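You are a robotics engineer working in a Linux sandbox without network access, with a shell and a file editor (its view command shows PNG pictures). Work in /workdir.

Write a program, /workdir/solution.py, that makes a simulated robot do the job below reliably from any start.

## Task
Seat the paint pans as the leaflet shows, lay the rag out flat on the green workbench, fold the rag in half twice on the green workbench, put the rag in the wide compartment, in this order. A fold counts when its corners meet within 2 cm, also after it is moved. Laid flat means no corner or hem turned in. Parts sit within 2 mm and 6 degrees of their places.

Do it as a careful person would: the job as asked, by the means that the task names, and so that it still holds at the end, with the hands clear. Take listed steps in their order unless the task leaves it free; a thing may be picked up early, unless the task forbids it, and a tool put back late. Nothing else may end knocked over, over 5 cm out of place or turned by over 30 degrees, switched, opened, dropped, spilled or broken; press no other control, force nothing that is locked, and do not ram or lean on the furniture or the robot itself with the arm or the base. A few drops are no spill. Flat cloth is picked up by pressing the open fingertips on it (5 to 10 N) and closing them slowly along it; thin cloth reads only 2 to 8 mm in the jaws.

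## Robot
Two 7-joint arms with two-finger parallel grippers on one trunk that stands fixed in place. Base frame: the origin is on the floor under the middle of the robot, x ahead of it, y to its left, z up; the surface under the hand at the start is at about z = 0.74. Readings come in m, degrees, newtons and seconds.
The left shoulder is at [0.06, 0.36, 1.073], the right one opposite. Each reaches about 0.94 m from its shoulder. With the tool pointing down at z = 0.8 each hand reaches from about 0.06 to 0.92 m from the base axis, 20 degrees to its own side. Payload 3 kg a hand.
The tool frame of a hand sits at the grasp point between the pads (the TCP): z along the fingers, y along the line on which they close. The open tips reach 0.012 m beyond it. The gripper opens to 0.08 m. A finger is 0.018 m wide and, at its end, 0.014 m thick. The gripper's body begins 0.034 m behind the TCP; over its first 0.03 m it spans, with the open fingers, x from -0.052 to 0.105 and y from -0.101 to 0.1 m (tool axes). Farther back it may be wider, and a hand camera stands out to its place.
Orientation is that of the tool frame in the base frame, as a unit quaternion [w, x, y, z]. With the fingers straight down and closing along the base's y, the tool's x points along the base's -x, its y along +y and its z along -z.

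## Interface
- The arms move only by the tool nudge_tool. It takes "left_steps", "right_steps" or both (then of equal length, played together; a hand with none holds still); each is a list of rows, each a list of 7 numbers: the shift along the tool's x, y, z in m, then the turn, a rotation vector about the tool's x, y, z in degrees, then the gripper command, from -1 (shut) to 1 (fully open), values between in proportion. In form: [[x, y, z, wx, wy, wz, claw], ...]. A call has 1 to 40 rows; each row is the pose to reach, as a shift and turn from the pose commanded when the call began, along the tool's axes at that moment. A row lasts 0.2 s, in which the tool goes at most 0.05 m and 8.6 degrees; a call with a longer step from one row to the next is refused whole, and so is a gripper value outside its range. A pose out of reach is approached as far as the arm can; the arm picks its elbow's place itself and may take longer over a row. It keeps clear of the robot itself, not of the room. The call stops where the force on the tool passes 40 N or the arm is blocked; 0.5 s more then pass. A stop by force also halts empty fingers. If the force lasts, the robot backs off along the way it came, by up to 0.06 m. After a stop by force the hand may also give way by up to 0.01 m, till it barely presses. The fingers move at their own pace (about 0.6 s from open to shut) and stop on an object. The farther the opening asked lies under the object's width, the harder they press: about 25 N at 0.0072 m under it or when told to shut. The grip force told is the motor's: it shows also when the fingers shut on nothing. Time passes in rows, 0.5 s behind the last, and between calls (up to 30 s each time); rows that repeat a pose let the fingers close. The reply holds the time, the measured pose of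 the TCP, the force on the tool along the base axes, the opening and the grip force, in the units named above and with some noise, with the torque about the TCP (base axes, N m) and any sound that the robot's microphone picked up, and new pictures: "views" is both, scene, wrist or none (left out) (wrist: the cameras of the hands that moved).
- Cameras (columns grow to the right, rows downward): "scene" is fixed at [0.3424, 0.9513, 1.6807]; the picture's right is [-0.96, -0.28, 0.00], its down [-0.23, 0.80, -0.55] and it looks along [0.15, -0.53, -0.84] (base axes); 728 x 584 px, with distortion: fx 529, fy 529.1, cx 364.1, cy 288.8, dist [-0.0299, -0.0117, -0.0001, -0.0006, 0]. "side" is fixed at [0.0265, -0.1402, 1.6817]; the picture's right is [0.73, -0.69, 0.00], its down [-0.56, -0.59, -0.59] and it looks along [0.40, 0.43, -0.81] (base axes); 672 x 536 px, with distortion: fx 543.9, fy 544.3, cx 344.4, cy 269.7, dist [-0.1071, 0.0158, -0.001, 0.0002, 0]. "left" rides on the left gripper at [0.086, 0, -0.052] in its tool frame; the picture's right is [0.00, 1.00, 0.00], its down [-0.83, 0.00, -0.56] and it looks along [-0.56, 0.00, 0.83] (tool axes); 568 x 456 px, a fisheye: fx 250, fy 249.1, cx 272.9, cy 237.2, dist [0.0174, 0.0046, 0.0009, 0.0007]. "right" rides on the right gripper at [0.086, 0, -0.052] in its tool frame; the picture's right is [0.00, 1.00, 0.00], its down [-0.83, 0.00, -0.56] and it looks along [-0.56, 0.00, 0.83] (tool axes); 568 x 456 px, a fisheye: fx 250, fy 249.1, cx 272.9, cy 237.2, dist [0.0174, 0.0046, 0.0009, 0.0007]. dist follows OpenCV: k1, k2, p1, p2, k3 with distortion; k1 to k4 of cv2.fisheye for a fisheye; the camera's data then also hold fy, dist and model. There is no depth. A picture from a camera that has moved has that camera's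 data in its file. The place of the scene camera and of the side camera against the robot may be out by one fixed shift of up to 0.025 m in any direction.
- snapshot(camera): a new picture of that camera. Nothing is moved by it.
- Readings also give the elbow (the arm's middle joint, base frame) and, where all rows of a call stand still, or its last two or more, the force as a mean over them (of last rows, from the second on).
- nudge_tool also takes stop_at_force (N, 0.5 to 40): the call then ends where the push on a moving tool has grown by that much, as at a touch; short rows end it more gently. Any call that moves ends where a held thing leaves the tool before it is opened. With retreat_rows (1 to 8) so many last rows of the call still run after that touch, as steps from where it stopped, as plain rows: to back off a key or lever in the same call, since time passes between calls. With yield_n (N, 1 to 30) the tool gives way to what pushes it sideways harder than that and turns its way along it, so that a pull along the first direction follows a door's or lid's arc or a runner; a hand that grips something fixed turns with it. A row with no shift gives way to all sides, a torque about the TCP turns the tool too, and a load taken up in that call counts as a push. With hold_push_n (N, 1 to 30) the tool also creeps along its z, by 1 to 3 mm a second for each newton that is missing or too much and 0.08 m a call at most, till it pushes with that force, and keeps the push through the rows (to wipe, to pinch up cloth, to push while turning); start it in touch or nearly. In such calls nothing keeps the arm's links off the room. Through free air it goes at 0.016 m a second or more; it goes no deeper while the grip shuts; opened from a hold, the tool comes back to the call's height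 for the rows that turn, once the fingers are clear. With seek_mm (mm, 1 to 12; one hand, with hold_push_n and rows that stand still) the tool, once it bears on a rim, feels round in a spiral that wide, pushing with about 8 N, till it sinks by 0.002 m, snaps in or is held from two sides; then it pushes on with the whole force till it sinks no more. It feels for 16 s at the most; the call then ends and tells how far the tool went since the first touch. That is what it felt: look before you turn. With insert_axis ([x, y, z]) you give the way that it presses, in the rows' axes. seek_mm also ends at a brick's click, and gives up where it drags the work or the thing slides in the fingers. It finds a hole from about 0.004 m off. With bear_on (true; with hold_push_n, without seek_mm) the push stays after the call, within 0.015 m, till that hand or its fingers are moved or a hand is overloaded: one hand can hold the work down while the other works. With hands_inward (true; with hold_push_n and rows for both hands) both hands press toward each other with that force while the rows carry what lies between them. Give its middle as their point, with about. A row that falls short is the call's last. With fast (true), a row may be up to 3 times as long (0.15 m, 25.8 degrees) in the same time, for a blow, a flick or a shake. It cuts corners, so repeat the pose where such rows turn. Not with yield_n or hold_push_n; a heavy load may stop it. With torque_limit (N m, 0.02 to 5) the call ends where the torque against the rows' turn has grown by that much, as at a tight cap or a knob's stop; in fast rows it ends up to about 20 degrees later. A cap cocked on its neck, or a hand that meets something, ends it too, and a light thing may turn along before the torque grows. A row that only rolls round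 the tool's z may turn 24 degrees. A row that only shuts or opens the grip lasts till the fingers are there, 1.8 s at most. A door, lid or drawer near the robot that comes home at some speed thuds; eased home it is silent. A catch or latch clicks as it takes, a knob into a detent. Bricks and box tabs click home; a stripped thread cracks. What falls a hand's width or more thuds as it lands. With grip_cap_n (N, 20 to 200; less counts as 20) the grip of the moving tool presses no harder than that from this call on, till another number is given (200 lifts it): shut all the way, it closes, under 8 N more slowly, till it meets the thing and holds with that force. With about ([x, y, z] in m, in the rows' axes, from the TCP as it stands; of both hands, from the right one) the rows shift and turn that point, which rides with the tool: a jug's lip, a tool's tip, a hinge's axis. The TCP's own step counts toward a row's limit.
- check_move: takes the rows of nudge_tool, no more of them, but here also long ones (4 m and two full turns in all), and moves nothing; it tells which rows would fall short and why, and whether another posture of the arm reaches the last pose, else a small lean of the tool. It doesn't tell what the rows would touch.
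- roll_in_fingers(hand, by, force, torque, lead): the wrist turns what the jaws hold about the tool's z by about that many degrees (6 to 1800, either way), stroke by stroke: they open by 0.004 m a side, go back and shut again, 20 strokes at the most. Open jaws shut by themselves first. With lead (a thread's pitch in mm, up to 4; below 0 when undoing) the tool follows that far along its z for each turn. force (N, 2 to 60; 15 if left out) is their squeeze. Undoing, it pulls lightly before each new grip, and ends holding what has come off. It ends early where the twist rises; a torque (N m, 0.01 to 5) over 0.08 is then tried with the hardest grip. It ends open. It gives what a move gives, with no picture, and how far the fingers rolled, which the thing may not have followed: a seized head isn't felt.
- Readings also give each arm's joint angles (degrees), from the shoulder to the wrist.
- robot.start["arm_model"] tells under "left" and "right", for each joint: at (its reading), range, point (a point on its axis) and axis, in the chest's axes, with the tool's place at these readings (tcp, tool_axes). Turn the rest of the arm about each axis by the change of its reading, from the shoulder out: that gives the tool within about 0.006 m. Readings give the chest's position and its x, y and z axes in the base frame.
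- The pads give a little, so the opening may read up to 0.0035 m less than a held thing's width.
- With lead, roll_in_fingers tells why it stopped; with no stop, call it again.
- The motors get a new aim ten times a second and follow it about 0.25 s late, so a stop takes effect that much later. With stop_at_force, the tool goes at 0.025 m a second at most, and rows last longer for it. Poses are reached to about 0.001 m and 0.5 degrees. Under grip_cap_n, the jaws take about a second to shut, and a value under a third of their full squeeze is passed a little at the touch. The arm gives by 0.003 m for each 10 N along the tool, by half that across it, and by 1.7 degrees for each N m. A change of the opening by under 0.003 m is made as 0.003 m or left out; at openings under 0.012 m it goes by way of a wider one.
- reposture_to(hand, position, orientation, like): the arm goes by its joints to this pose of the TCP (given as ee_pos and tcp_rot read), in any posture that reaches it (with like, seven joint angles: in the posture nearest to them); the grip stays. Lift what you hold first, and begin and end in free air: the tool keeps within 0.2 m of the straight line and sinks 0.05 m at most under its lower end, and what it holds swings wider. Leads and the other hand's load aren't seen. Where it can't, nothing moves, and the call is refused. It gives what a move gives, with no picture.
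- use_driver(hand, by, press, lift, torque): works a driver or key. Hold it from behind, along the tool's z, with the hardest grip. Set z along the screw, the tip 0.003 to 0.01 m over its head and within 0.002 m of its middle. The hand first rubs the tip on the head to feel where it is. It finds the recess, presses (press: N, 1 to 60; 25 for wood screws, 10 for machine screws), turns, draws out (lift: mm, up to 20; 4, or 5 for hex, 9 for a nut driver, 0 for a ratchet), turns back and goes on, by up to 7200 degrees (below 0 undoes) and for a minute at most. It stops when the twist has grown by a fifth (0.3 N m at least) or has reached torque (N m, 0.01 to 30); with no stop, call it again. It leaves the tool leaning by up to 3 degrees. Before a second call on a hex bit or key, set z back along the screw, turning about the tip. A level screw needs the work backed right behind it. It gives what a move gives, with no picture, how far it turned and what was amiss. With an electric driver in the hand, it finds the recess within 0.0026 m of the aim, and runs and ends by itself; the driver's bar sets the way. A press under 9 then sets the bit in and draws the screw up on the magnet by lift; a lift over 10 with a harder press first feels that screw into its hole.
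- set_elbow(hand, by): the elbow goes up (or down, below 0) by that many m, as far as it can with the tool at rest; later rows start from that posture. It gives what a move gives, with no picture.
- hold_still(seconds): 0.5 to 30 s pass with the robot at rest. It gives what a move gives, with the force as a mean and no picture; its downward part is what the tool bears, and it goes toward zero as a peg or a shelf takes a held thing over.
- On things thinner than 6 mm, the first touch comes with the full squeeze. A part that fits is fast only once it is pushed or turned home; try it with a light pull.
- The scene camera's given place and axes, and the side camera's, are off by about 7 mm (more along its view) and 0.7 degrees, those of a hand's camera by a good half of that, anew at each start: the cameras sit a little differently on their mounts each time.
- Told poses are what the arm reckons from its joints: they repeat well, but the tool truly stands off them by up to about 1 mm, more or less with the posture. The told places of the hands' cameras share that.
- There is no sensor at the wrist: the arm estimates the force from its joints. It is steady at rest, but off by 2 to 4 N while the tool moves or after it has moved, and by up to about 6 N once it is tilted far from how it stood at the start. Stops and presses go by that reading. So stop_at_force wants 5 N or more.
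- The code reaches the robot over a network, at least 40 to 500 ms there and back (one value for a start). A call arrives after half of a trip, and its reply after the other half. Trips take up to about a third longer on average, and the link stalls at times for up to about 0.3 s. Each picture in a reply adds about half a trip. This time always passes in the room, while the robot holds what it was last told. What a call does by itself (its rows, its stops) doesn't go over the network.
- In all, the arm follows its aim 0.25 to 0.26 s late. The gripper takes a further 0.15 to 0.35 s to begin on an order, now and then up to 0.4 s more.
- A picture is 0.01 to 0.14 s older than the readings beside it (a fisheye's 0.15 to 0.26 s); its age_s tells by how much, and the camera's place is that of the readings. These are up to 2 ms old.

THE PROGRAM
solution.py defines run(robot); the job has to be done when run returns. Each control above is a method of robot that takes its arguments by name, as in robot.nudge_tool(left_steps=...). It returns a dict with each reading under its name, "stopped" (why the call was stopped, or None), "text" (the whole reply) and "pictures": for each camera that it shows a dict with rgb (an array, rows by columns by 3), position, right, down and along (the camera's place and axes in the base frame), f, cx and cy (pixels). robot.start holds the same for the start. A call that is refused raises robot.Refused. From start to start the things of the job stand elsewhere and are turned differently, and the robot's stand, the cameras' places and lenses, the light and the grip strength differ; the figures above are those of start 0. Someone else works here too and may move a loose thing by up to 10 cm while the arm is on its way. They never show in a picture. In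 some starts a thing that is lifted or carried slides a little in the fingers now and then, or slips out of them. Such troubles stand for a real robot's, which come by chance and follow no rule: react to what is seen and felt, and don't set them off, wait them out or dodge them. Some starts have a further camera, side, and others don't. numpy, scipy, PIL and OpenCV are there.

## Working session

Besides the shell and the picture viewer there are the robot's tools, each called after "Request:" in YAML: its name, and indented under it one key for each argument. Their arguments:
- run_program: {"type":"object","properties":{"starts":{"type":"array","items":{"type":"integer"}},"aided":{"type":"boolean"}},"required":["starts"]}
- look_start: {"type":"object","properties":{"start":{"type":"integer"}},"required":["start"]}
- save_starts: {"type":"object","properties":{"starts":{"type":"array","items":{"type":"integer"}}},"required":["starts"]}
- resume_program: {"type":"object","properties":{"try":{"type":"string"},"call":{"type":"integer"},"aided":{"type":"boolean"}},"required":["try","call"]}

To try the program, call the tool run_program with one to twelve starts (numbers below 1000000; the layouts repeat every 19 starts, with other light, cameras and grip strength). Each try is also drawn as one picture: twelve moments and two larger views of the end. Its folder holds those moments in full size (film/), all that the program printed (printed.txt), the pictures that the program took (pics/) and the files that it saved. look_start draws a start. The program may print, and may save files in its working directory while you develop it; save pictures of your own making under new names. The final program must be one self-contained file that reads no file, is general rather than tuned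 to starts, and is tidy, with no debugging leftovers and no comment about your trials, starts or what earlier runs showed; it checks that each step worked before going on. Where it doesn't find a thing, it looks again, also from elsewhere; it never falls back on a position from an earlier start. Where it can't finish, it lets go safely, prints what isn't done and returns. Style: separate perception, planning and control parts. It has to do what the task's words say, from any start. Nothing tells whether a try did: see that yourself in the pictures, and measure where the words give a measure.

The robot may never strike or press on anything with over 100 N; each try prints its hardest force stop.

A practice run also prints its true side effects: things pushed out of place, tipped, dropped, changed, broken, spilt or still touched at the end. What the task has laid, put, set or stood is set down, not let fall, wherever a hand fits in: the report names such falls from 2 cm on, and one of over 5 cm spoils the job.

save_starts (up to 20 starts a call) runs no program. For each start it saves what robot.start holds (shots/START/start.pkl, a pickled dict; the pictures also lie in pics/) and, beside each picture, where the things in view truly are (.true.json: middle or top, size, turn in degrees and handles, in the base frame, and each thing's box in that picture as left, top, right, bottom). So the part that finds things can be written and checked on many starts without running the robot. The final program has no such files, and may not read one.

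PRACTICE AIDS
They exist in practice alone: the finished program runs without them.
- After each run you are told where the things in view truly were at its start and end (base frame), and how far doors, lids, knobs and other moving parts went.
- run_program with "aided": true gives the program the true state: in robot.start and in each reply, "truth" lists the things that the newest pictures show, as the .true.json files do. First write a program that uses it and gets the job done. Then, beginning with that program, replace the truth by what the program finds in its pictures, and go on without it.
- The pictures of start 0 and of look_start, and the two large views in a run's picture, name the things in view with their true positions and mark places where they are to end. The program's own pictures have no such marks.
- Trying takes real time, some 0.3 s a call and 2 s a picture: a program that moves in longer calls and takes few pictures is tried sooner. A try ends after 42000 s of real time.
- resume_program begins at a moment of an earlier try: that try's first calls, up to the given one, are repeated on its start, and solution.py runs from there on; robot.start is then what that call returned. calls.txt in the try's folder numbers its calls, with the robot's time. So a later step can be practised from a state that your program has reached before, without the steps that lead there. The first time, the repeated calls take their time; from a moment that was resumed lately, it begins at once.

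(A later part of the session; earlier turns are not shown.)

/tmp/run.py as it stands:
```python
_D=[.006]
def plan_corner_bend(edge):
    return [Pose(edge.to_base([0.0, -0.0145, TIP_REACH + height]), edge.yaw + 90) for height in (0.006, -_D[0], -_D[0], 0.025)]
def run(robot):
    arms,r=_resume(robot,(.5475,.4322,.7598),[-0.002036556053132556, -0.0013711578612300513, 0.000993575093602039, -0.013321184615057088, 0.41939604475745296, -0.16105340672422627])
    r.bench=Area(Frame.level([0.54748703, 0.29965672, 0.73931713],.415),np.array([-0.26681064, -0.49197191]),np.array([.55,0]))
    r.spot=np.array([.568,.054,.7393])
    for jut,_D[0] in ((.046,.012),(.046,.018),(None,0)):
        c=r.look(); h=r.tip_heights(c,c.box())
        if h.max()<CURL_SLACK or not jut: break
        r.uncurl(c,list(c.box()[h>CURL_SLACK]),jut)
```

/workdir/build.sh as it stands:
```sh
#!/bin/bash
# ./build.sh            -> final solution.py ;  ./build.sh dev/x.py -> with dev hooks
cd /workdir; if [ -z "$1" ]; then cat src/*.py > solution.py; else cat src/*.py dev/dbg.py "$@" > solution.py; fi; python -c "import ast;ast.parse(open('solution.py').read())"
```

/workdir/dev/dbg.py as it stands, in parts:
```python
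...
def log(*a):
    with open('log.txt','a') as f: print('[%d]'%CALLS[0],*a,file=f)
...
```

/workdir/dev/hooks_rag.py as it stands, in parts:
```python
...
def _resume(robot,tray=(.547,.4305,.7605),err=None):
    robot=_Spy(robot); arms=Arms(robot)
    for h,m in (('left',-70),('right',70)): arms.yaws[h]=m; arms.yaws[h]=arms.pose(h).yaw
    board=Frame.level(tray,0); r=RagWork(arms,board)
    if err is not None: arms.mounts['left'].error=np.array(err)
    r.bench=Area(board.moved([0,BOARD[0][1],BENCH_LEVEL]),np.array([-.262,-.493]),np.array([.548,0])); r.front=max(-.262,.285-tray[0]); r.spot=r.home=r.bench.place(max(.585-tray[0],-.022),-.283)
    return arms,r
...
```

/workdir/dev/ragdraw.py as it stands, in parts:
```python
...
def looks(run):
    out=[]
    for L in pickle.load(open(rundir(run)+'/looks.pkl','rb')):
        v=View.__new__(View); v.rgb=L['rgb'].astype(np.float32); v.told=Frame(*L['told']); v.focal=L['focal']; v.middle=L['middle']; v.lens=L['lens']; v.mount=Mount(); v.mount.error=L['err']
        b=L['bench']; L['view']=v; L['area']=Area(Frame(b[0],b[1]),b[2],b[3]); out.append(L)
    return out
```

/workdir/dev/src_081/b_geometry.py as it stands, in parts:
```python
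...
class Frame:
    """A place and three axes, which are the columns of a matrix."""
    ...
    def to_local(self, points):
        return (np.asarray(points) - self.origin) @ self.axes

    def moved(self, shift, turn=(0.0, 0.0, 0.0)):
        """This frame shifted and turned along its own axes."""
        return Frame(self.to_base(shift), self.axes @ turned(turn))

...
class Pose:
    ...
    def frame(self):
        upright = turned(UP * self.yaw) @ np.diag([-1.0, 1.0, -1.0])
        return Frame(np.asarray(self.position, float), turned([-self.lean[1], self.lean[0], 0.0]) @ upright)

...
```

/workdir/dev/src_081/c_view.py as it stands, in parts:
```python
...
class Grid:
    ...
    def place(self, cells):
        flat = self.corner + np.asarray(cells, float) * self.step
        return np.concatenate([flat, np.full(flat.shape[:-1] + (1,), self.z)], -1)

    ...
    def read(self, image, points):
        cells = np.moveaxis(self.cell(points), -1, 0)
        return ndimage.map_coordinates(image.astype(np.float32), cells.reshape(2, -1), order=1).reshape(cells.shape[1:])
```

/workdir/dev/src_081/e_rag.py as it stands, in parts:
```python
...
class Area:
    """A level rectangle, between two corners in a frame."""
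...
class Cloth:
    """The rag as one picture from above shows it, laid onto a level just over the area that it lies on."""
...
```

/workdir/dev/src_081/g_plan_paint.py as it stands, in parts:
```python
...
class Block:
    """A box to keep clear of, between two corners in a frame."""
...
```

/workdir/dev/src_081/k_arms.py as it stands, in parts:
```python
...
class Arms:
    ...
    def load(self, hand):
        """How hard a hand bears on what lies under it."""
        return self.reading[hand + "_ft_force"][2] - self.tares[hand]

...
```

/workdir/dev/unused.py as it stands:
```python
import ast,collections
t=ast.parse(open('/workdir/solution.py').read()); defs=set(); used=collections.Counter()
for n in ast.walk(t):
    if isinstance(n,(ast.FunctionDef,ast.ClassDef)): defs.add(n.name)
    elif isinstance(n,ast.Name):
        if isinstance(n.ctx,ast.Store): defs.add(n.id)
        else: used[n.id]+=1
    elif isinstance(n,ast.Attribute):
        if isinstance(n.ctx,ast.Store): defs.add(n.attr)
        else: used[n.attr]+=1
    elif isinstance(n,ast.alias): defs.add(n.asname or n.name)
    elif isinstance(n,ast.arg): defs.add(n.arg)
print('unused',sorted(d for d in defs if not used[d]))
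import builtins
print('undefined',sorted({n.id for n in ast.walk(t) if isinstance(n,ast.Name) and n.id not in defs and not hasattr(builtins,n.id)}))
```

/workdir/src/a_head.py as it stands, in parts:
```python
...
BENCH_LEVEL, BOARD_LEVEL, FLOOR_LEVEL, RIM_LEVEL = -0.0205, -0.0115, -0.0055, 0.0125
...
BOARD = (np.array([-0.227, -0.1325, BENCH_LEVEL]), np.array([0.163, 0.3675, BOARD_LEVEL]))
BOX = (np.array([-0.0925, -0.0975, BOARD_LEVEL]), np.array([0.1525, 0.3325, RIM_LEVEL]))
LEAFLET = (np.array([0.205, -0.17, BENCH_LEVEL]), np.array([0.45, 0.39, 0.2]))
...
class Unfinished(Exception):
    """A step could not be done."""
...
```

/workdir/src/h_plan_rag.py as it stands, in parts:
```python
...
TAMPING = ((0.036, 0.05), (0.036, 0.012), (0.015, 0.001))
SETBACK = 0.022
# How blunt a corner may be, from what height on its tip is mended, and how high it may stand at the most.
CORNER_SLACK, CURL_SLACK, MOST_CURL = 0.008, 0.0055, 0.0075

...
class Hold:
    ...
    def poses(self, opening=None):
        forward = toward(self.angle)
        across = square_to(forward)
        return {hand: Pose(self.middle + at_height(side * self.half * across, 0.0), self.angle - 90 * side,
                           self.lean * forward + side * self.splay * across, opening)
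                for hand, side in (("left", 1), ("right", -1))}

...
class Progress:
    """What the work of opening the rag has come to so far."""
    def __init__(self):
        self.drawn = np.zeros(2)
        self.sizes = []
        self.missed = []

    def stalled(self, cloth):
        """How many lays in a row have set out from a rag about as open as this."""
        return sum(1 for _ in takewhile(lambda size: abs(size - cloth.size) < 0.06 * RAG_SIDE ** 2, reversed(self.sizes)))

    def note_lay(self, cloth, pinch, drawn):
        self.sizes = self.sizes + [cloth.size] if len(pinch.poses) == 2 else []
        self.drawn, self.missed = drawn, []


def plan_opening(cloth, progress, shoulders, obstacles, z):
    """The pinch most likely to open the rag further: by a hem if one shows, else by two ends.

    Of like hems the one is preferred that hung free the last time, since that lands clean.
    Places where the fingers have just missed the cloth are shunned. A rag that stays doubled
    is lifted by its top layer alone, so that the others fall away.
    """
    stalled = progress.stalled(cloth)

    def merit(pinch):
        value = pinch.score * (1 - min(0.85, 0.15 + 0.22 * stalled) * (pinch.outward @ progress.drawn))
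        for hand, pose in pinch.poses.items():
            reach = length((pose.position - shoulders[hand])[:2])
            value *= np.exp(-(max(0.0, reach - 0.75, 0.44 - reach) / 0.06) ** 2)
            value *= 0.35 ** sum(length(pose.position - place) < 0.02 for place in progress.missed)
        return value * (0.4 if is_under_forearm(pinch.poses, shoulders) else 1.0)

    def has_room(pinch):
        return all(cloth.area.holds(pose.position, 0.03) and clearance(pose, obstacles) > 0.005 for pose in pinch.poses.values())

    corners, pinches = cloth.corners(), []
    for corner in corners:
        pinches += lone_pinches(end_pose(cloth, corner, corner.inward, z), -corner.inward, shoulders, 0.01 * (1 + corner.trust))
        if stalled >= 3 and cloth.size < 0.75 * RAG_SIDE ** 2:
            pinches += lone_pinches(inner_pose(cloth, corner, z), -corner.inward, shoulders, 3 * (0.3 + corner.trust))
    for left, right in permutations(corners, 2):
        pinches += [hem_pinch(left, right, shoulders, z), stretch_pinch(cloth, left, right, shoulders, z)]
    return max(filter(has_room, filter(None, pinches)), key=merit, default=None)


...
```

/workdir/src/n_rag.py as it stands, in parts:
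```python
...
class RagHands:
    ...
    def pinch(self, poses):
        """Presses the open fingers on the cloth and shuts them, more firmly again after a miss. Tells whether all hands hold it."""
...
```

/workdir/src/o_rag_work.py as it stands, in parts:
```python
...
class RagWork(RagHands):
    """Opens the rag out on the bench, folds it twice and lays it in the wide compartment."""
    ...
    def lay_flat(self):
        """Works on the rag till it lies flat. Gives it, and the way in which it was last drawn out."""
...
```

View /workdir/v/a.png

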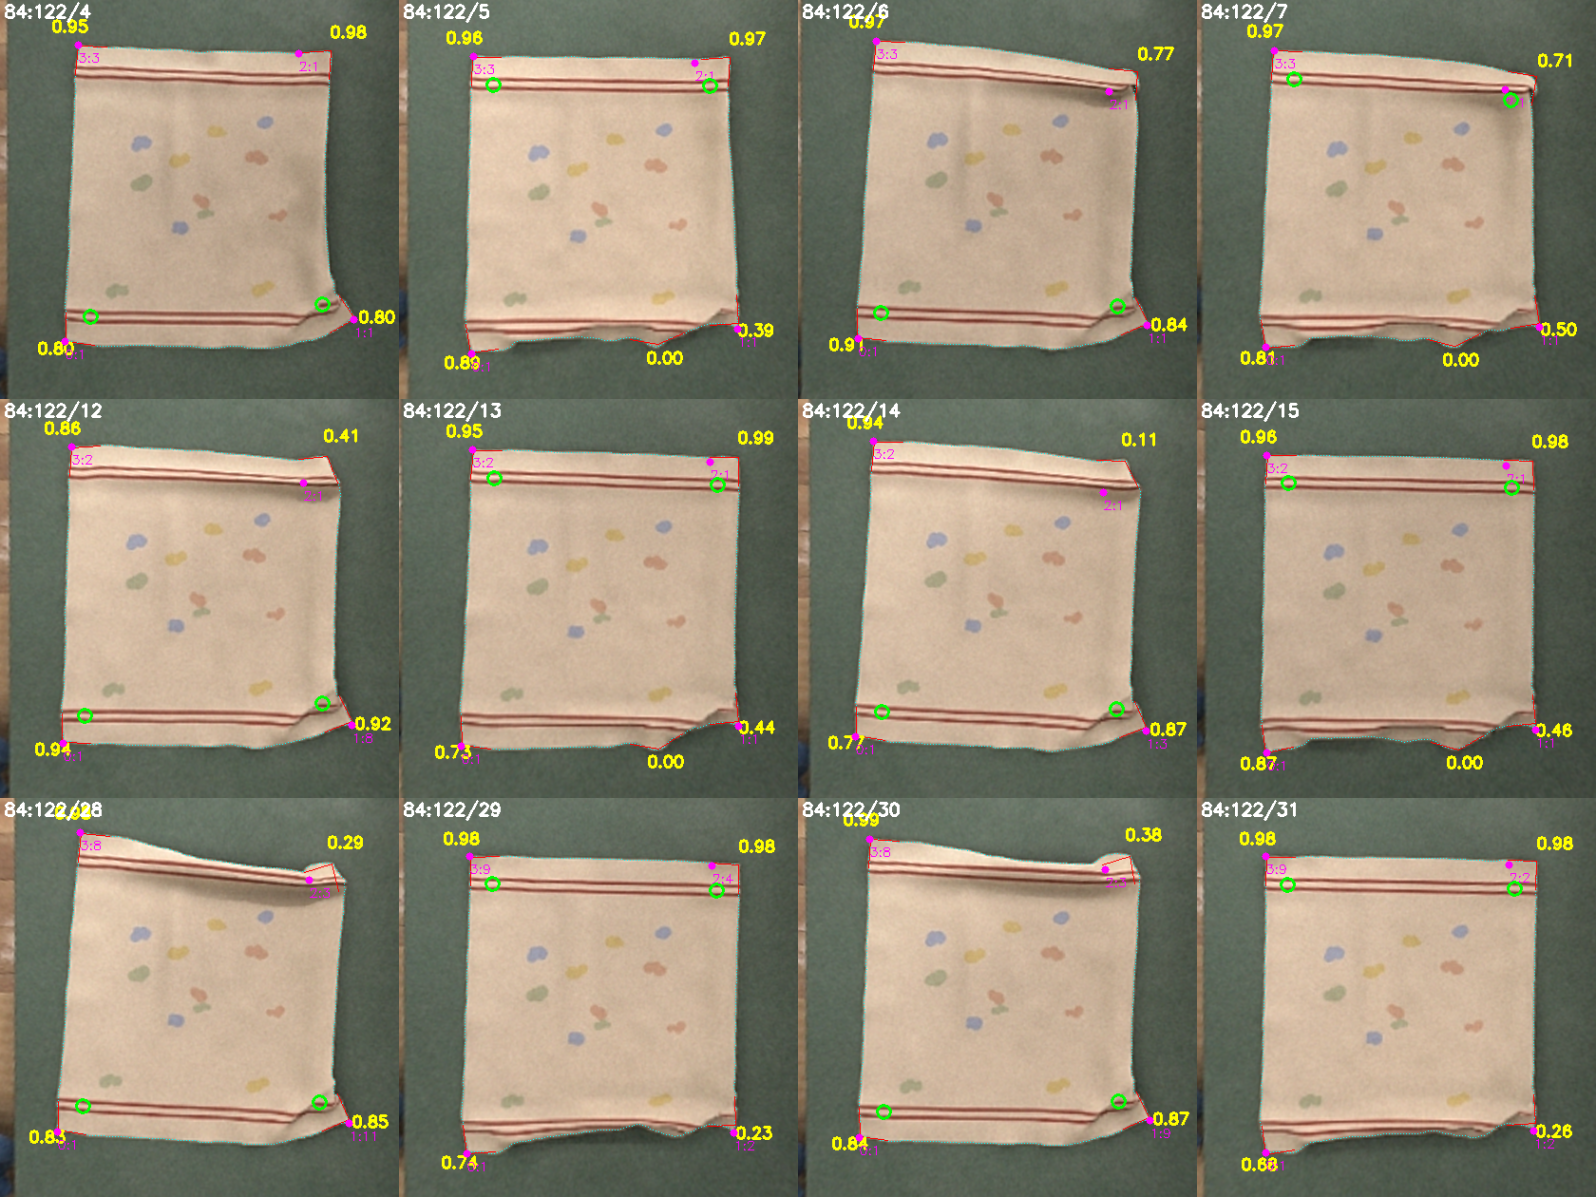

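```bash
cd /workdir && cat > /tmp/haz.py <<'E'
import re,glob,sys,numpy as np,collections
H=collections.defaultdict(list); seqs=[]
for d in sorted(sum([glob.glob('/workdir/runs/%s_start*'%r) for r in sys.argv[1:]],[])):
    try: L=open(d+'/log.txt').read().split('\n')
    except: continue
    size=None; pend=None; run=0; last=None; seq=''
    for ln in L:
        m=re.search(r'L1 size ([\d.]+)',ln)
        if m:
            size=float(m.group(1)); op=bool(re.search('FLAT|WHOLE|OPEN',ln)) and size>=.96
            if pend: H[pend[0]].append((op,size-pend[1])); pend=None
            seq+=' %d'%(size*100)
        m=re.search(r'plan (\w+) [\d.]+ out \[(.*?)\]',ln)
        if m:
            o=np.array(m.group(2).split(),float); kind=m.group(1)
            if kind=='hem':
                side=abs(o[1])>.7
                key=('side'+('L' if o[1]>0 else 'R'),0) if side else ('axis',min(run,6))
                if size>.75: pend=(key,size)
                run=0 if side or size<=.75 else run+1
                seq+=('L' if o[1]>0 else 'R') if side else ('f' if o[0]>0 else 'b')
            else: run=0; seq+=kind[0].upper() if kind!='lone' else 'O'
        if 'turn out' in ln: seq+='t'
        if 'uncurl' in ln: seq+='u'
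        if '== flat' in ln: run=0; seq+=' |'
    seqs.append(d.split('/')[-1].replace('_start',':')+seq)
for k in sorted(H): a=np.array(H[k],float); print(k,len(a),'open %.2f'%a[:,0].mean(),'dsize %.3f'%a[:,1].mean())
print('\n'.join(s for s in seqs if s[:3] in('081','084')))
E
python /tmp/haz.py 058 059 070 075 081 084
```

```text
('axis', 0) 79 open 0.56 dsize 0.036
('axis', 1) 42 open 0.57 dsize 0.024
('axis', 2) 18 open 0.50 dsize 0.036
('axis', 3) 8 open 0.50 dsize 0.005
('axis', 4) 7 open 0.57 dsize 0.031
('axis', 5) 6 open 0.50 dsize -0.003
('axis', 6) 42 open 0.17 dsize 0.007
('sideL', 0) 16 open 0.25 dsize 0.036
('sideR', 0) 20 open 0.40 dsize 0.037
081:100 24f 51R 98f 96b 98t 101 | 26S 37f 38L 90f 93b 100 |
081:104 22S 46L 78R 99 | 26S 26S 20S 31f 70b 99u 100 |
081:106 25b 47R 89b 96t 97t 100u 100u 100u 100u 100u 100u 100u 100u 100 | 37R 45S 49S 48L 67f 66S 48L 63f 59S 55f 88f 90R 90L 89R 90b 92S 44b 44L 87b 89b 82b 84R
081:107 19f 32R 74f 88b 93f 93b 95f 93b 95f 94b 93f 94L 95f 89b 95f 95b 96t 96R 96b 92f 99t 101t
081:111 20S 69b 95f 99 | 26S 27b 27S 66f 98 |
081:112 22S 28b 32b 86f 96b 99t 100 | 26S 26S 38f 79b 98t 97t 100 |
081:113 26S 35S 42b 91f 94b 97u 98u 99u 100 | 44S 34b 45L 48R 76R 95b 99t 99 |
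081:114 20b 48L 74f 80R 80f 82b 90f 93b 96f 98b 100 | 26S 82f 93b 100 |
081:115 22S 41b 40b 45R 91b 98 | 26S 26S 45b 50f 67L 93f 93b 95f 96b 93f 98t 99t 100 |
081:116 22S 34b 22f 80b 96f 97b 99 |
081:117 20S 55L 97b 95R 99t 99S 50R 48L 48b 49I 34f 51b 43L 56R 97t 97t 97b 99t 99t 98t 98b 98t
081:118 19S 56L 37L 93f 99t 100 | 26S 83b 98t 100u 100u 100u 101 |
084:106 25b 33f 97t 97t 99u 99u 99u 100 | 26S 26S 91f 98t 99t 99t 99t 100u 100u 100u 100u 100 |
084:114 20b 48L 79R 79f 77b 97 | 26S 40f 52f 90b 100 |
084:117 20S 64f 90b 99u 100u 100u 101t 100 |
084:119 24f 47R 84L 100u 100u 98 | 27S 33b 95f 100 |
084:120 21f 34L 48b 59b 52f 97t 100u 100 |
084:121 20S 67b 99 |
084:122 21S 51b 56L 81b 86f 83b 88f 84b 89f 85b 89f 85b 89f 88b 89f 85b 89f 88b 81f 85b 83f 88b 83f 81b 82f 88b 83f 87b 86f 84b 88f 85b 82f 82b 83f 83b
084:123 22S 43L 62R 89b 97f 93b 99u 99u 100u 100 | 26O 27S 27S 24b 28f 47L 63f 90b 98u 100u 99u 98 |
084:124 23S 36f 53R 98u 100 |
084:125 25b 45L 91b 98u 98u 99u 99 |
084:126 19f 41b 84f 98t 99 |
084:127 20S 49R 98t 100u 100u 99u 100 |
```

```bash
cd /workdir && python - <<'E'
def sub(f,a,b):
    s=open(f).read(); assert s.count(a)==1,(f,a); open(f,'w').write(s.replace(a,b))
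f='src/h_plan_rag.py'
sub(f,'''        self.missed = []

    def stalled''','''        self.missed = []
        self.repeats = 0

    def stalled''')
sub(f,'''    def note_lay(self, cloth, pinch, drawn):
''','''    def is_repeat(self, pinch):
        """Whether a pinch would draw the rag along the same line as the last lay did."""
        return abs(pinch.outward @ self.drawn) > 0.8

    def note_lay(self, cloth, pinch, drawn):
        self.repeats = self.repeats + 1 if self.is_repeat(pinch) else 0
''')
sub(f,'''    Places where the fingers have just missed the cloth are shunned. A rag that stays doubled
    is lifted by its top layer alone, so that the others fall away.
''','''    Lays along one line leave a turned-in side as it is, so after some of them one goes across.
    Places where the fingers have just missed the cloth are shunned. A rag that stays doubled
    is lifted by its top layer alone, so that the others fall away.
''')
sub(f,'''        for hand, pose in pinch.poses.items():
            reach =''','''        value *= 0.01 if progress.repeats >= MOST_REPEATS and progress.is_repeat(pinch) else 1.0
        for hand, pose in pinch.poses.items():
            reach =''')
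sub(f,'SETBACK = 0.022\n','SETBACK = 0.022\nMOST_REPEATS = 4\n')
E
./build.sh; cat dev/lib.py | head -12; cat > /tmp/rut.py <<'E'
exec(open('/workdir/dev/lib.py').read()); exec(open('/workdir/dev/ragdraw.py').read())
sh={'left':np.array([.06,.36,1.073]),'right':np.array([.06,-.36,1.073])}
for run,idx in (('84:122',range(6,16)),('81:107',range(5,11)),('81:115',range(20,25))):
    Ls=looks(run)
    for i in idx:
        if i>=len(Ls) or Ls[i]['layers']!=1: continue
        L=Ls[i]; c=Cloth(L['view'],L['area']); board=L['area'].frame.moved([0,-BOARD[0][1],-BENCH_LEVEL])
        P=Progress(); P.repeats=5; P.drawn=np.array([1.,0])
        p=plan_opening(c,P,sh,[Block(board,*q) for q in (BOARD,BOX,LEAFLET)],.759)
        print(run,i,p.is_hem,len(p.poses),'%.2f'%p.score,np.round(p.outward,1),[np.round(q.position[:2],2) for q in p.poses.values()])
L=looks('84:122'); print(L[9]['call'],L[9]['err'].tolist(),L[9]['bench'])
E
python /tmp/rut.py
```

```text
import glob,json,sys,types,cv2,numpy as np
src=''.join(open(f).read() for f in sorted(glob.glob('/workdir/src/*.py')))
exec(compile(src,'SRC','exec'),globals())
np.set_printoptions(suppress=True,precision=2,linewidth=160)
sys.path.insert(0,'/workdir')
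from montage import montage
def loadpic(path):
    j=json.load(open(path[:-4]+'.json')); j['rgb']=cv2.imread(path)[...,::-1].copy(); return j
def rundir(k):
    k=str(k).split(':'); return sorted(glob.glob(f'/workdir/runs/{int(k[0]):03d}_start{k[1] if len(k)>1 else "*"}'))[0]
def runviews(d,cam='left',mount=None):
    mount=mount or Mount(); out=[]
84:122 6 True 2 0.60 [-0.2  1. ] [array([0.68, 0.08]), array([0.44, 0.08])]
84:122 7 True 2 0.49 [0. 1.] [array([0.73, 0.08]), array([0.5 , 0.07])]
84:122 8 True 2 0.85 [ 0. -1.] [array([ 0.68, -0.14]), array([ 0.42, -0.15])]
84:122 9 True 2 0.83 [ 0. -1.] [array([ 0.48, -0.15]), array([ 0.75, -0.16])]
84:122 10 True 2 0.66 [-0.2  1. ] [array([0.68, 0.07]), array([0.43, 0.07])]
84:122 11 True 2 0.64 [0. 1.] [array([0.73, 0.07]), array([0.49, 0.08])]
84:122 12 True 2 0.48 [-0.4  0.9] [array([0.68, 0.08]), array([0.44, 0.07])]
84:122 13 True 2 0.62 [-0.1  1. ] [array([0.73, 0.08]), array([0.49, 0.08])]
84:122 14 True 2 0.84 [-0. -1.] [array([ 0.42, -0.15]), array([ 0.68, -0.17])]
84:122 15 True 2 0.63 [-0.1  1. ] [array([0.72, 0.07]), array([0.49, 0.07])]
81:107 5 True 2 0.92 [0.1 1. ] [array([0.75, 0.24]), array([0.5 , 0.27])]
81:107 6 True 2 0.93 [-0.  1.] [array([0.67, 0.24]), array([0.41, 0.24])]
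81:107 7 True 2 0.92 [0. 1.] [array([0.76, 0.24]), array([0.5 , 0.24])]
81:107 8 True 2 0.92 [-0.  1.] [array([0.67, 0.23]), array([0.42, 0.24])]
81:107 9 True 2 0.92 [-0.  1.] [array([0.76, 0.24]), array([0.5 , 0.24])]
81:107 10 True 2 0.91 [-0.1  1. ] [array([0.67, 0.24]), array([0.41, 0.24])]
81:115 20 True 2 0.61 [ 0.1 -1. ] [array([ 0.69, -0.11]), array([ 0.45, -0.12])]
81:115 21 True 2 0.31 [0.2 1. ] [array([0.74, 0.14]), array([0.48, 0.15])]
81:115 22 True 2 0.57 [ 0.1 -1. ] [array([ 0.69, -0.11]), array([ 0.45, -0.11])]
81:115 23 True 2 0.39 [0. 1.] [array([0.74, 0.14]), array([0.49, 0.15])]
81:115 24 False 2 0.22 [-0.  1.] [array([0.73, 0.17]), array([0.46, 0.17])]
155 [0.002427784905147307, -4.492959611975457e-05, -0.0022733505739014025, -0.0028239254801150204, -0.5099882817635009, 0.0012629623087277344] (array([0.5 , 0.25, 0.74]), array([[ 1., -0.,  0.],
       [ 0.,  1.,  0.],
       [ 0.,  0.,  1.]]), array([-0.26, -0.49]), array([0.55, 0.  ]))
```

```bash
cd /workdir; python - <<'E'
import pickle
L=pickle.load(open('/workdir/runs/084_start122/looks.pkl','rb'))[9]; b=L['bench']
open('/tmp/run.py','w').write(f'''
_pi=Progress.__init__
def _pi2(s): _pi(s); s.repeats=4; s.drawn=np.array([1.,0])
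Progress.__init__=_pi2
_lk0=RagWork.look; _LK=[0]
def _lk1(s,*a):
    _LK[0]+=1
    if _LK[0]>20: raise Unfinished('dev cap looks')
    return _lk0(s,*a)
RagWork.look=_lk1
def run(robot):
    arms,r=_resume(robot,({b[0][0]},{b[0][1]+.1325},{b[0][2]+.0205}),{L['err'].tolist()})
    r.bench=Area(Frame(np.array({b[0].tolist()}),np.array({b[1].tolist()})),np.array({b[2].tolist()}),np.array({b[3].tolist()}))
    r.front=max(r.bench.low[0],r.bench.frame.to_local(arms.shoulders['left'])[0]+.225)
    r.spot=r.home=r.bench.place(r.front+.3,r.bench.low[1]+.205)
    try: r.lay_flat()
    except Unfinished as e: log(e)
''')
E
./build.sh dev/hooks_rag.py /tmp/run.py
```

```text
(no output)
```

Request:
resume_program:
  try: "084_start122"
  call: 155
  aided: true

```text
start 122: the program ran to its end; ended at 769 s after 119 calls; force stops 0; side effects: none; picture: runs/085_start122/film.png
truly, at the start (base frame, m): yellow paint pan middle [0.36, 0.608, 0.756], turned 86.0 degrees; orange paint pan middle [0.295, 0.498, 0.756], turned 3.0 degrees; red paint pan middle [0.358, 0.416, 0.756], turned 0.0 degrees; pink paint pan middle [0.295, 0.334, 0.756], turned 2.0 degrees; purple paint pan middle [0.261, 0.642, 0.754], turned 108.0 degrees; blue paint pan middle [0.358, 0.334, 0.756], turned 3.0 degrees; teal paint pan middle [0.362, 0.481, 0.756], turned 106.0 degrees; green paint pan middle [0.273, 0.419, 0.756], turned 75.0 degrees; brown paint pan middle [0.272, 0.567, 0.756], turned -100.0 degrees; black paint pan middle [0.294, 0.709, 0.756], turned -126.0 degrees; rag middle [0.52, -0.003, 0.766], its own corners [[0.584, 0.018, 0.749], [0.508, 0.092, 0.75], [0.579, 0.038, 0.804], [0.539, -0.109, 0.741]], 20% lying open; green workbench top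 [0.657, 0.468, 0.74], turned 90.0 degrees; wide compartment top [0.527, 0.591, 0.755], turned 90.0 degrees
truly, at the end (base frame, m): yellow paint pan middle [0.36, 0.608, 0.756], turned 86.0 degrees; orange paint pan middle [0.295, 0.498, 0.756], turned 3.0 degrees; red paint pan middle [0.358, 0.416, 0.756], turned 0.0 degrees; pink paint pan middle [0.295, 0.334, 0.756], turned 2.0 degrees; purple paint pan middle [0.261, 0.642, 0.754], turned 108.0 degrees; blue paint pan middle [0.358, 0.334, 0.756], turned 3.0 degrees; teal paint pan middle [0.362, 0.481, 0.756], turned 106.0 degrees; green paint pan middle [0.273, 0.419, 0.756], turned 75.0 degrees; brown paint pan middle [0.272, 0.567, 0.756], turned -100.0 degrees; black paint pan middle [0.294, 0.709, 0.756], turned -126.0 degrees; rag middle [0.552, -0.034, 0.742], its own corners [[0.398, -0.194, 0.741], [0.702, -0.172, 0.75], [0.706, 0.128, 0.741], [0.391, 0.118, 0.742]], 100% lying open; green workbench top [0.657, 0.468, 0.74], turned 90.0 degrees; wide compartment top [0.527, 0.591, 0.755], turned 90.0 degrees; paint leaflet middle [0.81, 0.414, 0.873], turned -91.0 degrees; blue t-shirt middle [0.715, -0.379, 0.735], its own corners (two of the hem, then the upper outer ends) [[0.72, -0.298, 0.702], [0.738, -0.374, 0.701], [0.617, -0.395, 0.701], [0.788, -0.318, 0.703]], the middle of its top edge [0.662, -0.471, 0.702], 17% lying open; sketch box middle [0.527, 0.498, 0.761], turned -90.0 degrees
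```

```bash
cd /workdir; python /tmp/haz.py 085 | tail -1;  cut -c1-150 runs/085_start122/log.txt | grep -v "draw\|slide\|UNWIND" | head -60
```

```text
[2] look 0 L1 size 0.85 [279 322 292 256]  open 0.84 0.774 ears  t 438
[2]   plan hem 0.82 out [ 0. -1.]
[4]    SHORT left hand out of reach, approached as far as the arm can: row 12 (row 12: the arm would meet the other arm; short by 0.007 m and 3.0 degr
[4] APPROACH FAILED [('left', '[ 483 -146  759] y-5', '[ 485 -125  890] y-11'), ('right', '[ 746 -156  759] y187', '[ 744 -168  890] y173')]
[4]   pinch False l [ 483 -146  759] y-5 w42.6 r [ 746 -156  759] y187 w43.2  c3@37 c0@38
[9] look 1 L1 size 0.85 [280 323 294 252]  open 0.84 0.774 ears  t 455
[9]   plan hem 0.29 out [0.2 1. ]
[15]    stopped: in row 1 (left hand): the held thing left the tool; the commanded pose is now the 
[19]   pinch True l [724  73 759] y-174 w3.7 r [484  81 759] y-30 w2.5  c1@39 c2@32
[31] look 2 L1 size 0.87 [273 304 291 314]  open 0.87 0.76 ears  t 511
[31]   plan hem 1.00 out [1.  0.2]
[36]   pinch True l [591 159 759] y-78 w2.3 r [ 644 -100  759] y98 w2.3  c0@38 c3@38
[45] look 3 L1 size 0.97 [273 308 312 315]  open 0.97 0.755 ears  t 548
[45]   plan hem 0.82 out [1. 0.]
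[50]   pinch True l [739  90 759] y-82 w2.3 r [ 747 -169  759] y86 w2.8  c0@39 c3@38
[59] look 4 L1 size 0.97 [273 312 311 316]  open 0.96 0.754 ears  t 590
[59]   plan hem 0.87 out [ 1. -0.]
[64]   pinch True l [744  93 759] y-89 w2.3 r [ 745 -169  759] y88 w2.3  c0@37 c3@39
[73] look 5 L1 size 0.97 [310 308 311 272]  open 0.96 0.754 ears  t 629
[73]   plan hem 0.34 out [-1.   0.2]
[79]   pinch True l [513  79 759] y-113 w2.3 r [ 484 -178  759] y91 w2.3  c1@5 c2@35
[88] look 6 L1 size 0.90 [321 245 315 317]  open 0.9 0.761 ears  t 670
[88]   plan hem 0.93 out [ 0.1 -1. ]
[94]   pinch True l [ 676 -136  759] y-172 w4.6 r [ 412 -154  759] y1 w2.3  c3@38 c2@36
[103] look 7 L1 size 0.96 [296 293 317 316]  open 0.96 0.765 ears  t 719
[103]   plan hem 0.90 out [0. 1.]
[108]   pinch True l [749  90 759] y-183 w3.9 r [482  94 759] y1 w2.3  c3@38 c0@35
[117] look 8 L1 size 0.99 [314 314 314 308]  open 1.0 0.751 ears FLAT [2 5 7 3] z [ 1 10  1  2] t 766
[119]   curls est [1 0 4 0] true [ 2  1 10  1]
```

```bash
cd /workdir && ./build.sh && python dev/unused.py; wc -l solution.py; python -c "
import ast,sys
src=open('solution.py').read()
ast.parse(src)
import importlib.util
spec=importlib.util.spec_from_file_location('s','solution.py');m=importlib.util.module_from_spec(spec);spec.loader.exec_module(m);print('ok',m.run)
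"; grep -n "open(\|/tmp\|imwrite\|pickle\|truth" solution.py | head -20; ls src dev | head -120
```

```text
unused ['_', '__init__']
undefined ['trouble']
2452 solution.py
ok <function run at 0x7f57ef742ac0>
1269:def is_open(cloth):
1290:    if not is_open(cloth) or cloth.size < 0.96 * RAG_SIDE ** 2:
dev:
b1.py
base0.py
cal_test.py
cam0.py
chain.py
close.py
curl.py
curl2.py
curl_test.py
dbg.py
drawx.py
e1.py
e2.py
e3.py
ears.py
endpics.py
feel.py
finals.py
flat_data.py
fold1.py
force.py
full.py
full_rag.py
hooks_pan.py
hooks_rag.py
layers.py
lib.py
p1.py
p2.py
plan_test.py
press.py
q1.py
q2.py
q3.py
q4.py
q5.py
r1.py
r2.py
ragdraw.py
ragonly.py
rounds.py
seq.py
seq2.py
solution_077.py
spot.py
src_048
src_073
src_077
src_081
src_before_q
stages.py
states.py
stowed_test.py
strips.py
t1.py
t2.py
t3.py
tipped.py
tipped_test.py
tips_test.py
toppics.py
u1.py
u2.py
u3.py
u4.py
unused.py
x1.py
x2.py
x3.py
x4.py
x_common.py
x_fold.py
x_q.py

src:
a_head.py
b_geometry.py
c_view.py
d_paint.py
e_rag.py
f_tips.py
g_plan_paint.py
h_plan_rag.py
i_plan_fold.py
k_arms.py
m_pans.py
n_rag.py
o_rag_work.py
z_job.py
```

```bash
cd /workdir; diff <(cat dev/solution_077.py) solution.py | head -400
```

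```text
8c8
< from itertools import permutations, product, takewhile
---
> from itertools import cycle, permutations, product, takewhile
1028c1028,1030
< CORNER_SLACK, CURL_SLACK = 0.008, 0.0055
---
> MOST_REPEATS = 4
> # How blunt a corner may be, from what height on its tip is mended, and how high it may stand at the most.
> CORNER_SLACK, CURL_SLACK, MOST_CURL = 0.008, 0.0055, 0.0075
1201a1204
>         self.repeats = 0
1206a1210,1213
>     def is_repeat(self, pinch):
>         """Whether a pinch would draw the rag along the same line as the last lay did."""
>         return abs(pinch.outward @ self.drawn) > 0.8
> 
1207a1215
>         self.repeats = self.repeats + 1 if self.is_repeat(pinch) else 0
1215a1224
>     Lays along one line leave a turned-in side as it is, so after some of them one goes across.
1222a1232
>         value *= 0.01 if progress.repeats >= MOST_REPEATS and progress.is_repeat(pinch) else 1.0
1286,1290d1295
< def curled_corners(cloth, other_view):
<     """The corners whose tips stand up."""
<     return [corner for corner in cloth.box() if cloth.tip_height(corner, other_view) > CURL_SLACK]
< 
< 
1315,1316c1320,1322
< MOST_GAP = 0.0195
< CURL_JUT, STRIP_JUT, PAD_JUT = 0.034, 0.028, 0.038
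---
> # How far apart the tips of the folded rag may seem, and how much farther in a single view.
> MOST_GAP, VIEW_SLACK = 0.0195, 0.009
> CURL_JUTS, STRIP_JUT, PAD_JUT = (0.034, 0.05), 0.028, 0.038
2070c2076,2082
<         return float(np.mean([Tips(self.view_from(pose), corner).gap for pose in plan_tip_views(corner)]))
---
>         gaps = [Tips(self.view_from(pose), corner).gap for pose in plan_tip_views(corner)]
>         return float(max(np.mean(gaps), max(gaps) - VIEW_SLACK))
> 
>     def tip_heights(self, cloth, corners):
>         """How high the tips at these corners stand, by a second look from the side."""
>         view = self.view_from(self.over(self.spot + 0.22 * self.bench.frame.axes[:, 1]))
>         return np.array([cloth.tip_height(corner, view) for corner in corners])
2192,2195c2204,2206
<         progress, mends = Progress(), 0
<         for _ in range(self.MOST_STEPS):
<             cloth = self.look()
<             mends += 1
---
>         progress, mends, juts = Progress(), 0, cycle(CURL_JUTS)
>         for steps_left in reversed(range(self.MOST_STEPS)):
>             cloth, curled = self.look(), []
2197,2198c2208,2210
<                 curled = curled_corners(cloth, self.view_from(self.over(self.spot + 0.22 * self.bench.frame.axes[:, 1])))
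<                 if not curled or mends > self.MOST_MENDS:
---
>                 slack = CURL_SLACK if mends < self.MOST_MENDS / 2 else MOST_CURL
>                 curled = list(cloth.box()[self.tip_heights(cloth, cloth.box()) > slack])
>                 if not curled or steps_left < 2 * self.MOST_MENDS:
2200,2203c2212,2213
<                 self.uncurl(cloth, curled)
<             elif turned_corners(cloth) and mends <= self.MOST_MENDS:
<                 self.turn_out(cloth, turned_corners(cloth))
<             else:
---
>             mends += 1
>             if mends > self.MOST_MENDS or not (curled or turned_corners(cloth)):
2205a2216,2219
>             elif curled:
>                 self.uncurl(cloth, curled, next(juts))
>             else:
>                 self.turn_out(cloth, turned_corners(cloth))
2246c2260
<     def uncurl(self, cloth, corners):
---
>     def uncurl(self, cloth, corners, jut):
2248c2262
<         path = self.guard_corner(cloth, min(corners, key=lambda corner: corner[1]), CURL_JUT)
---
>         path = self.guard_corner(cloth, min(corners, key=lambda corner: corner[1]), jut)
2312c2326
<         if not has_shape(strip, RAG_SIDE, HALF_SIDE, 0.012):
---
>         if not has_shape(strip, RAG_SIDE, HALF_SIDE, 0.009):
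2313a2328,2329
>         if self.tip_heights(strip, [strip.corner_frame(self.board.yaw - 90 - 45 * way).origin[:2]])[0] > MOST_CURL:
>             raise Setback("a corner stands up that the second fold would tuck in")
2378a2395
>         self.travel({"left": self.aside("left")})
2398c2415
< def put_rag_away(rag, pans, rounds=8):
---
> def put_rag_away(rag, pans, rounds=12):
```

```bash
cd /workdir && grep -n "trouble" solution.py; cp solution.py dev/solution_086.py; rm -rf dev/src_086; cp -r src dev/src_086
```

```text
2450:    except Exception as trouble:
2452:        print(f"Not done: {trouble}." + ("" if rag else " The rag has not been laid out, folded or stowed."))
```

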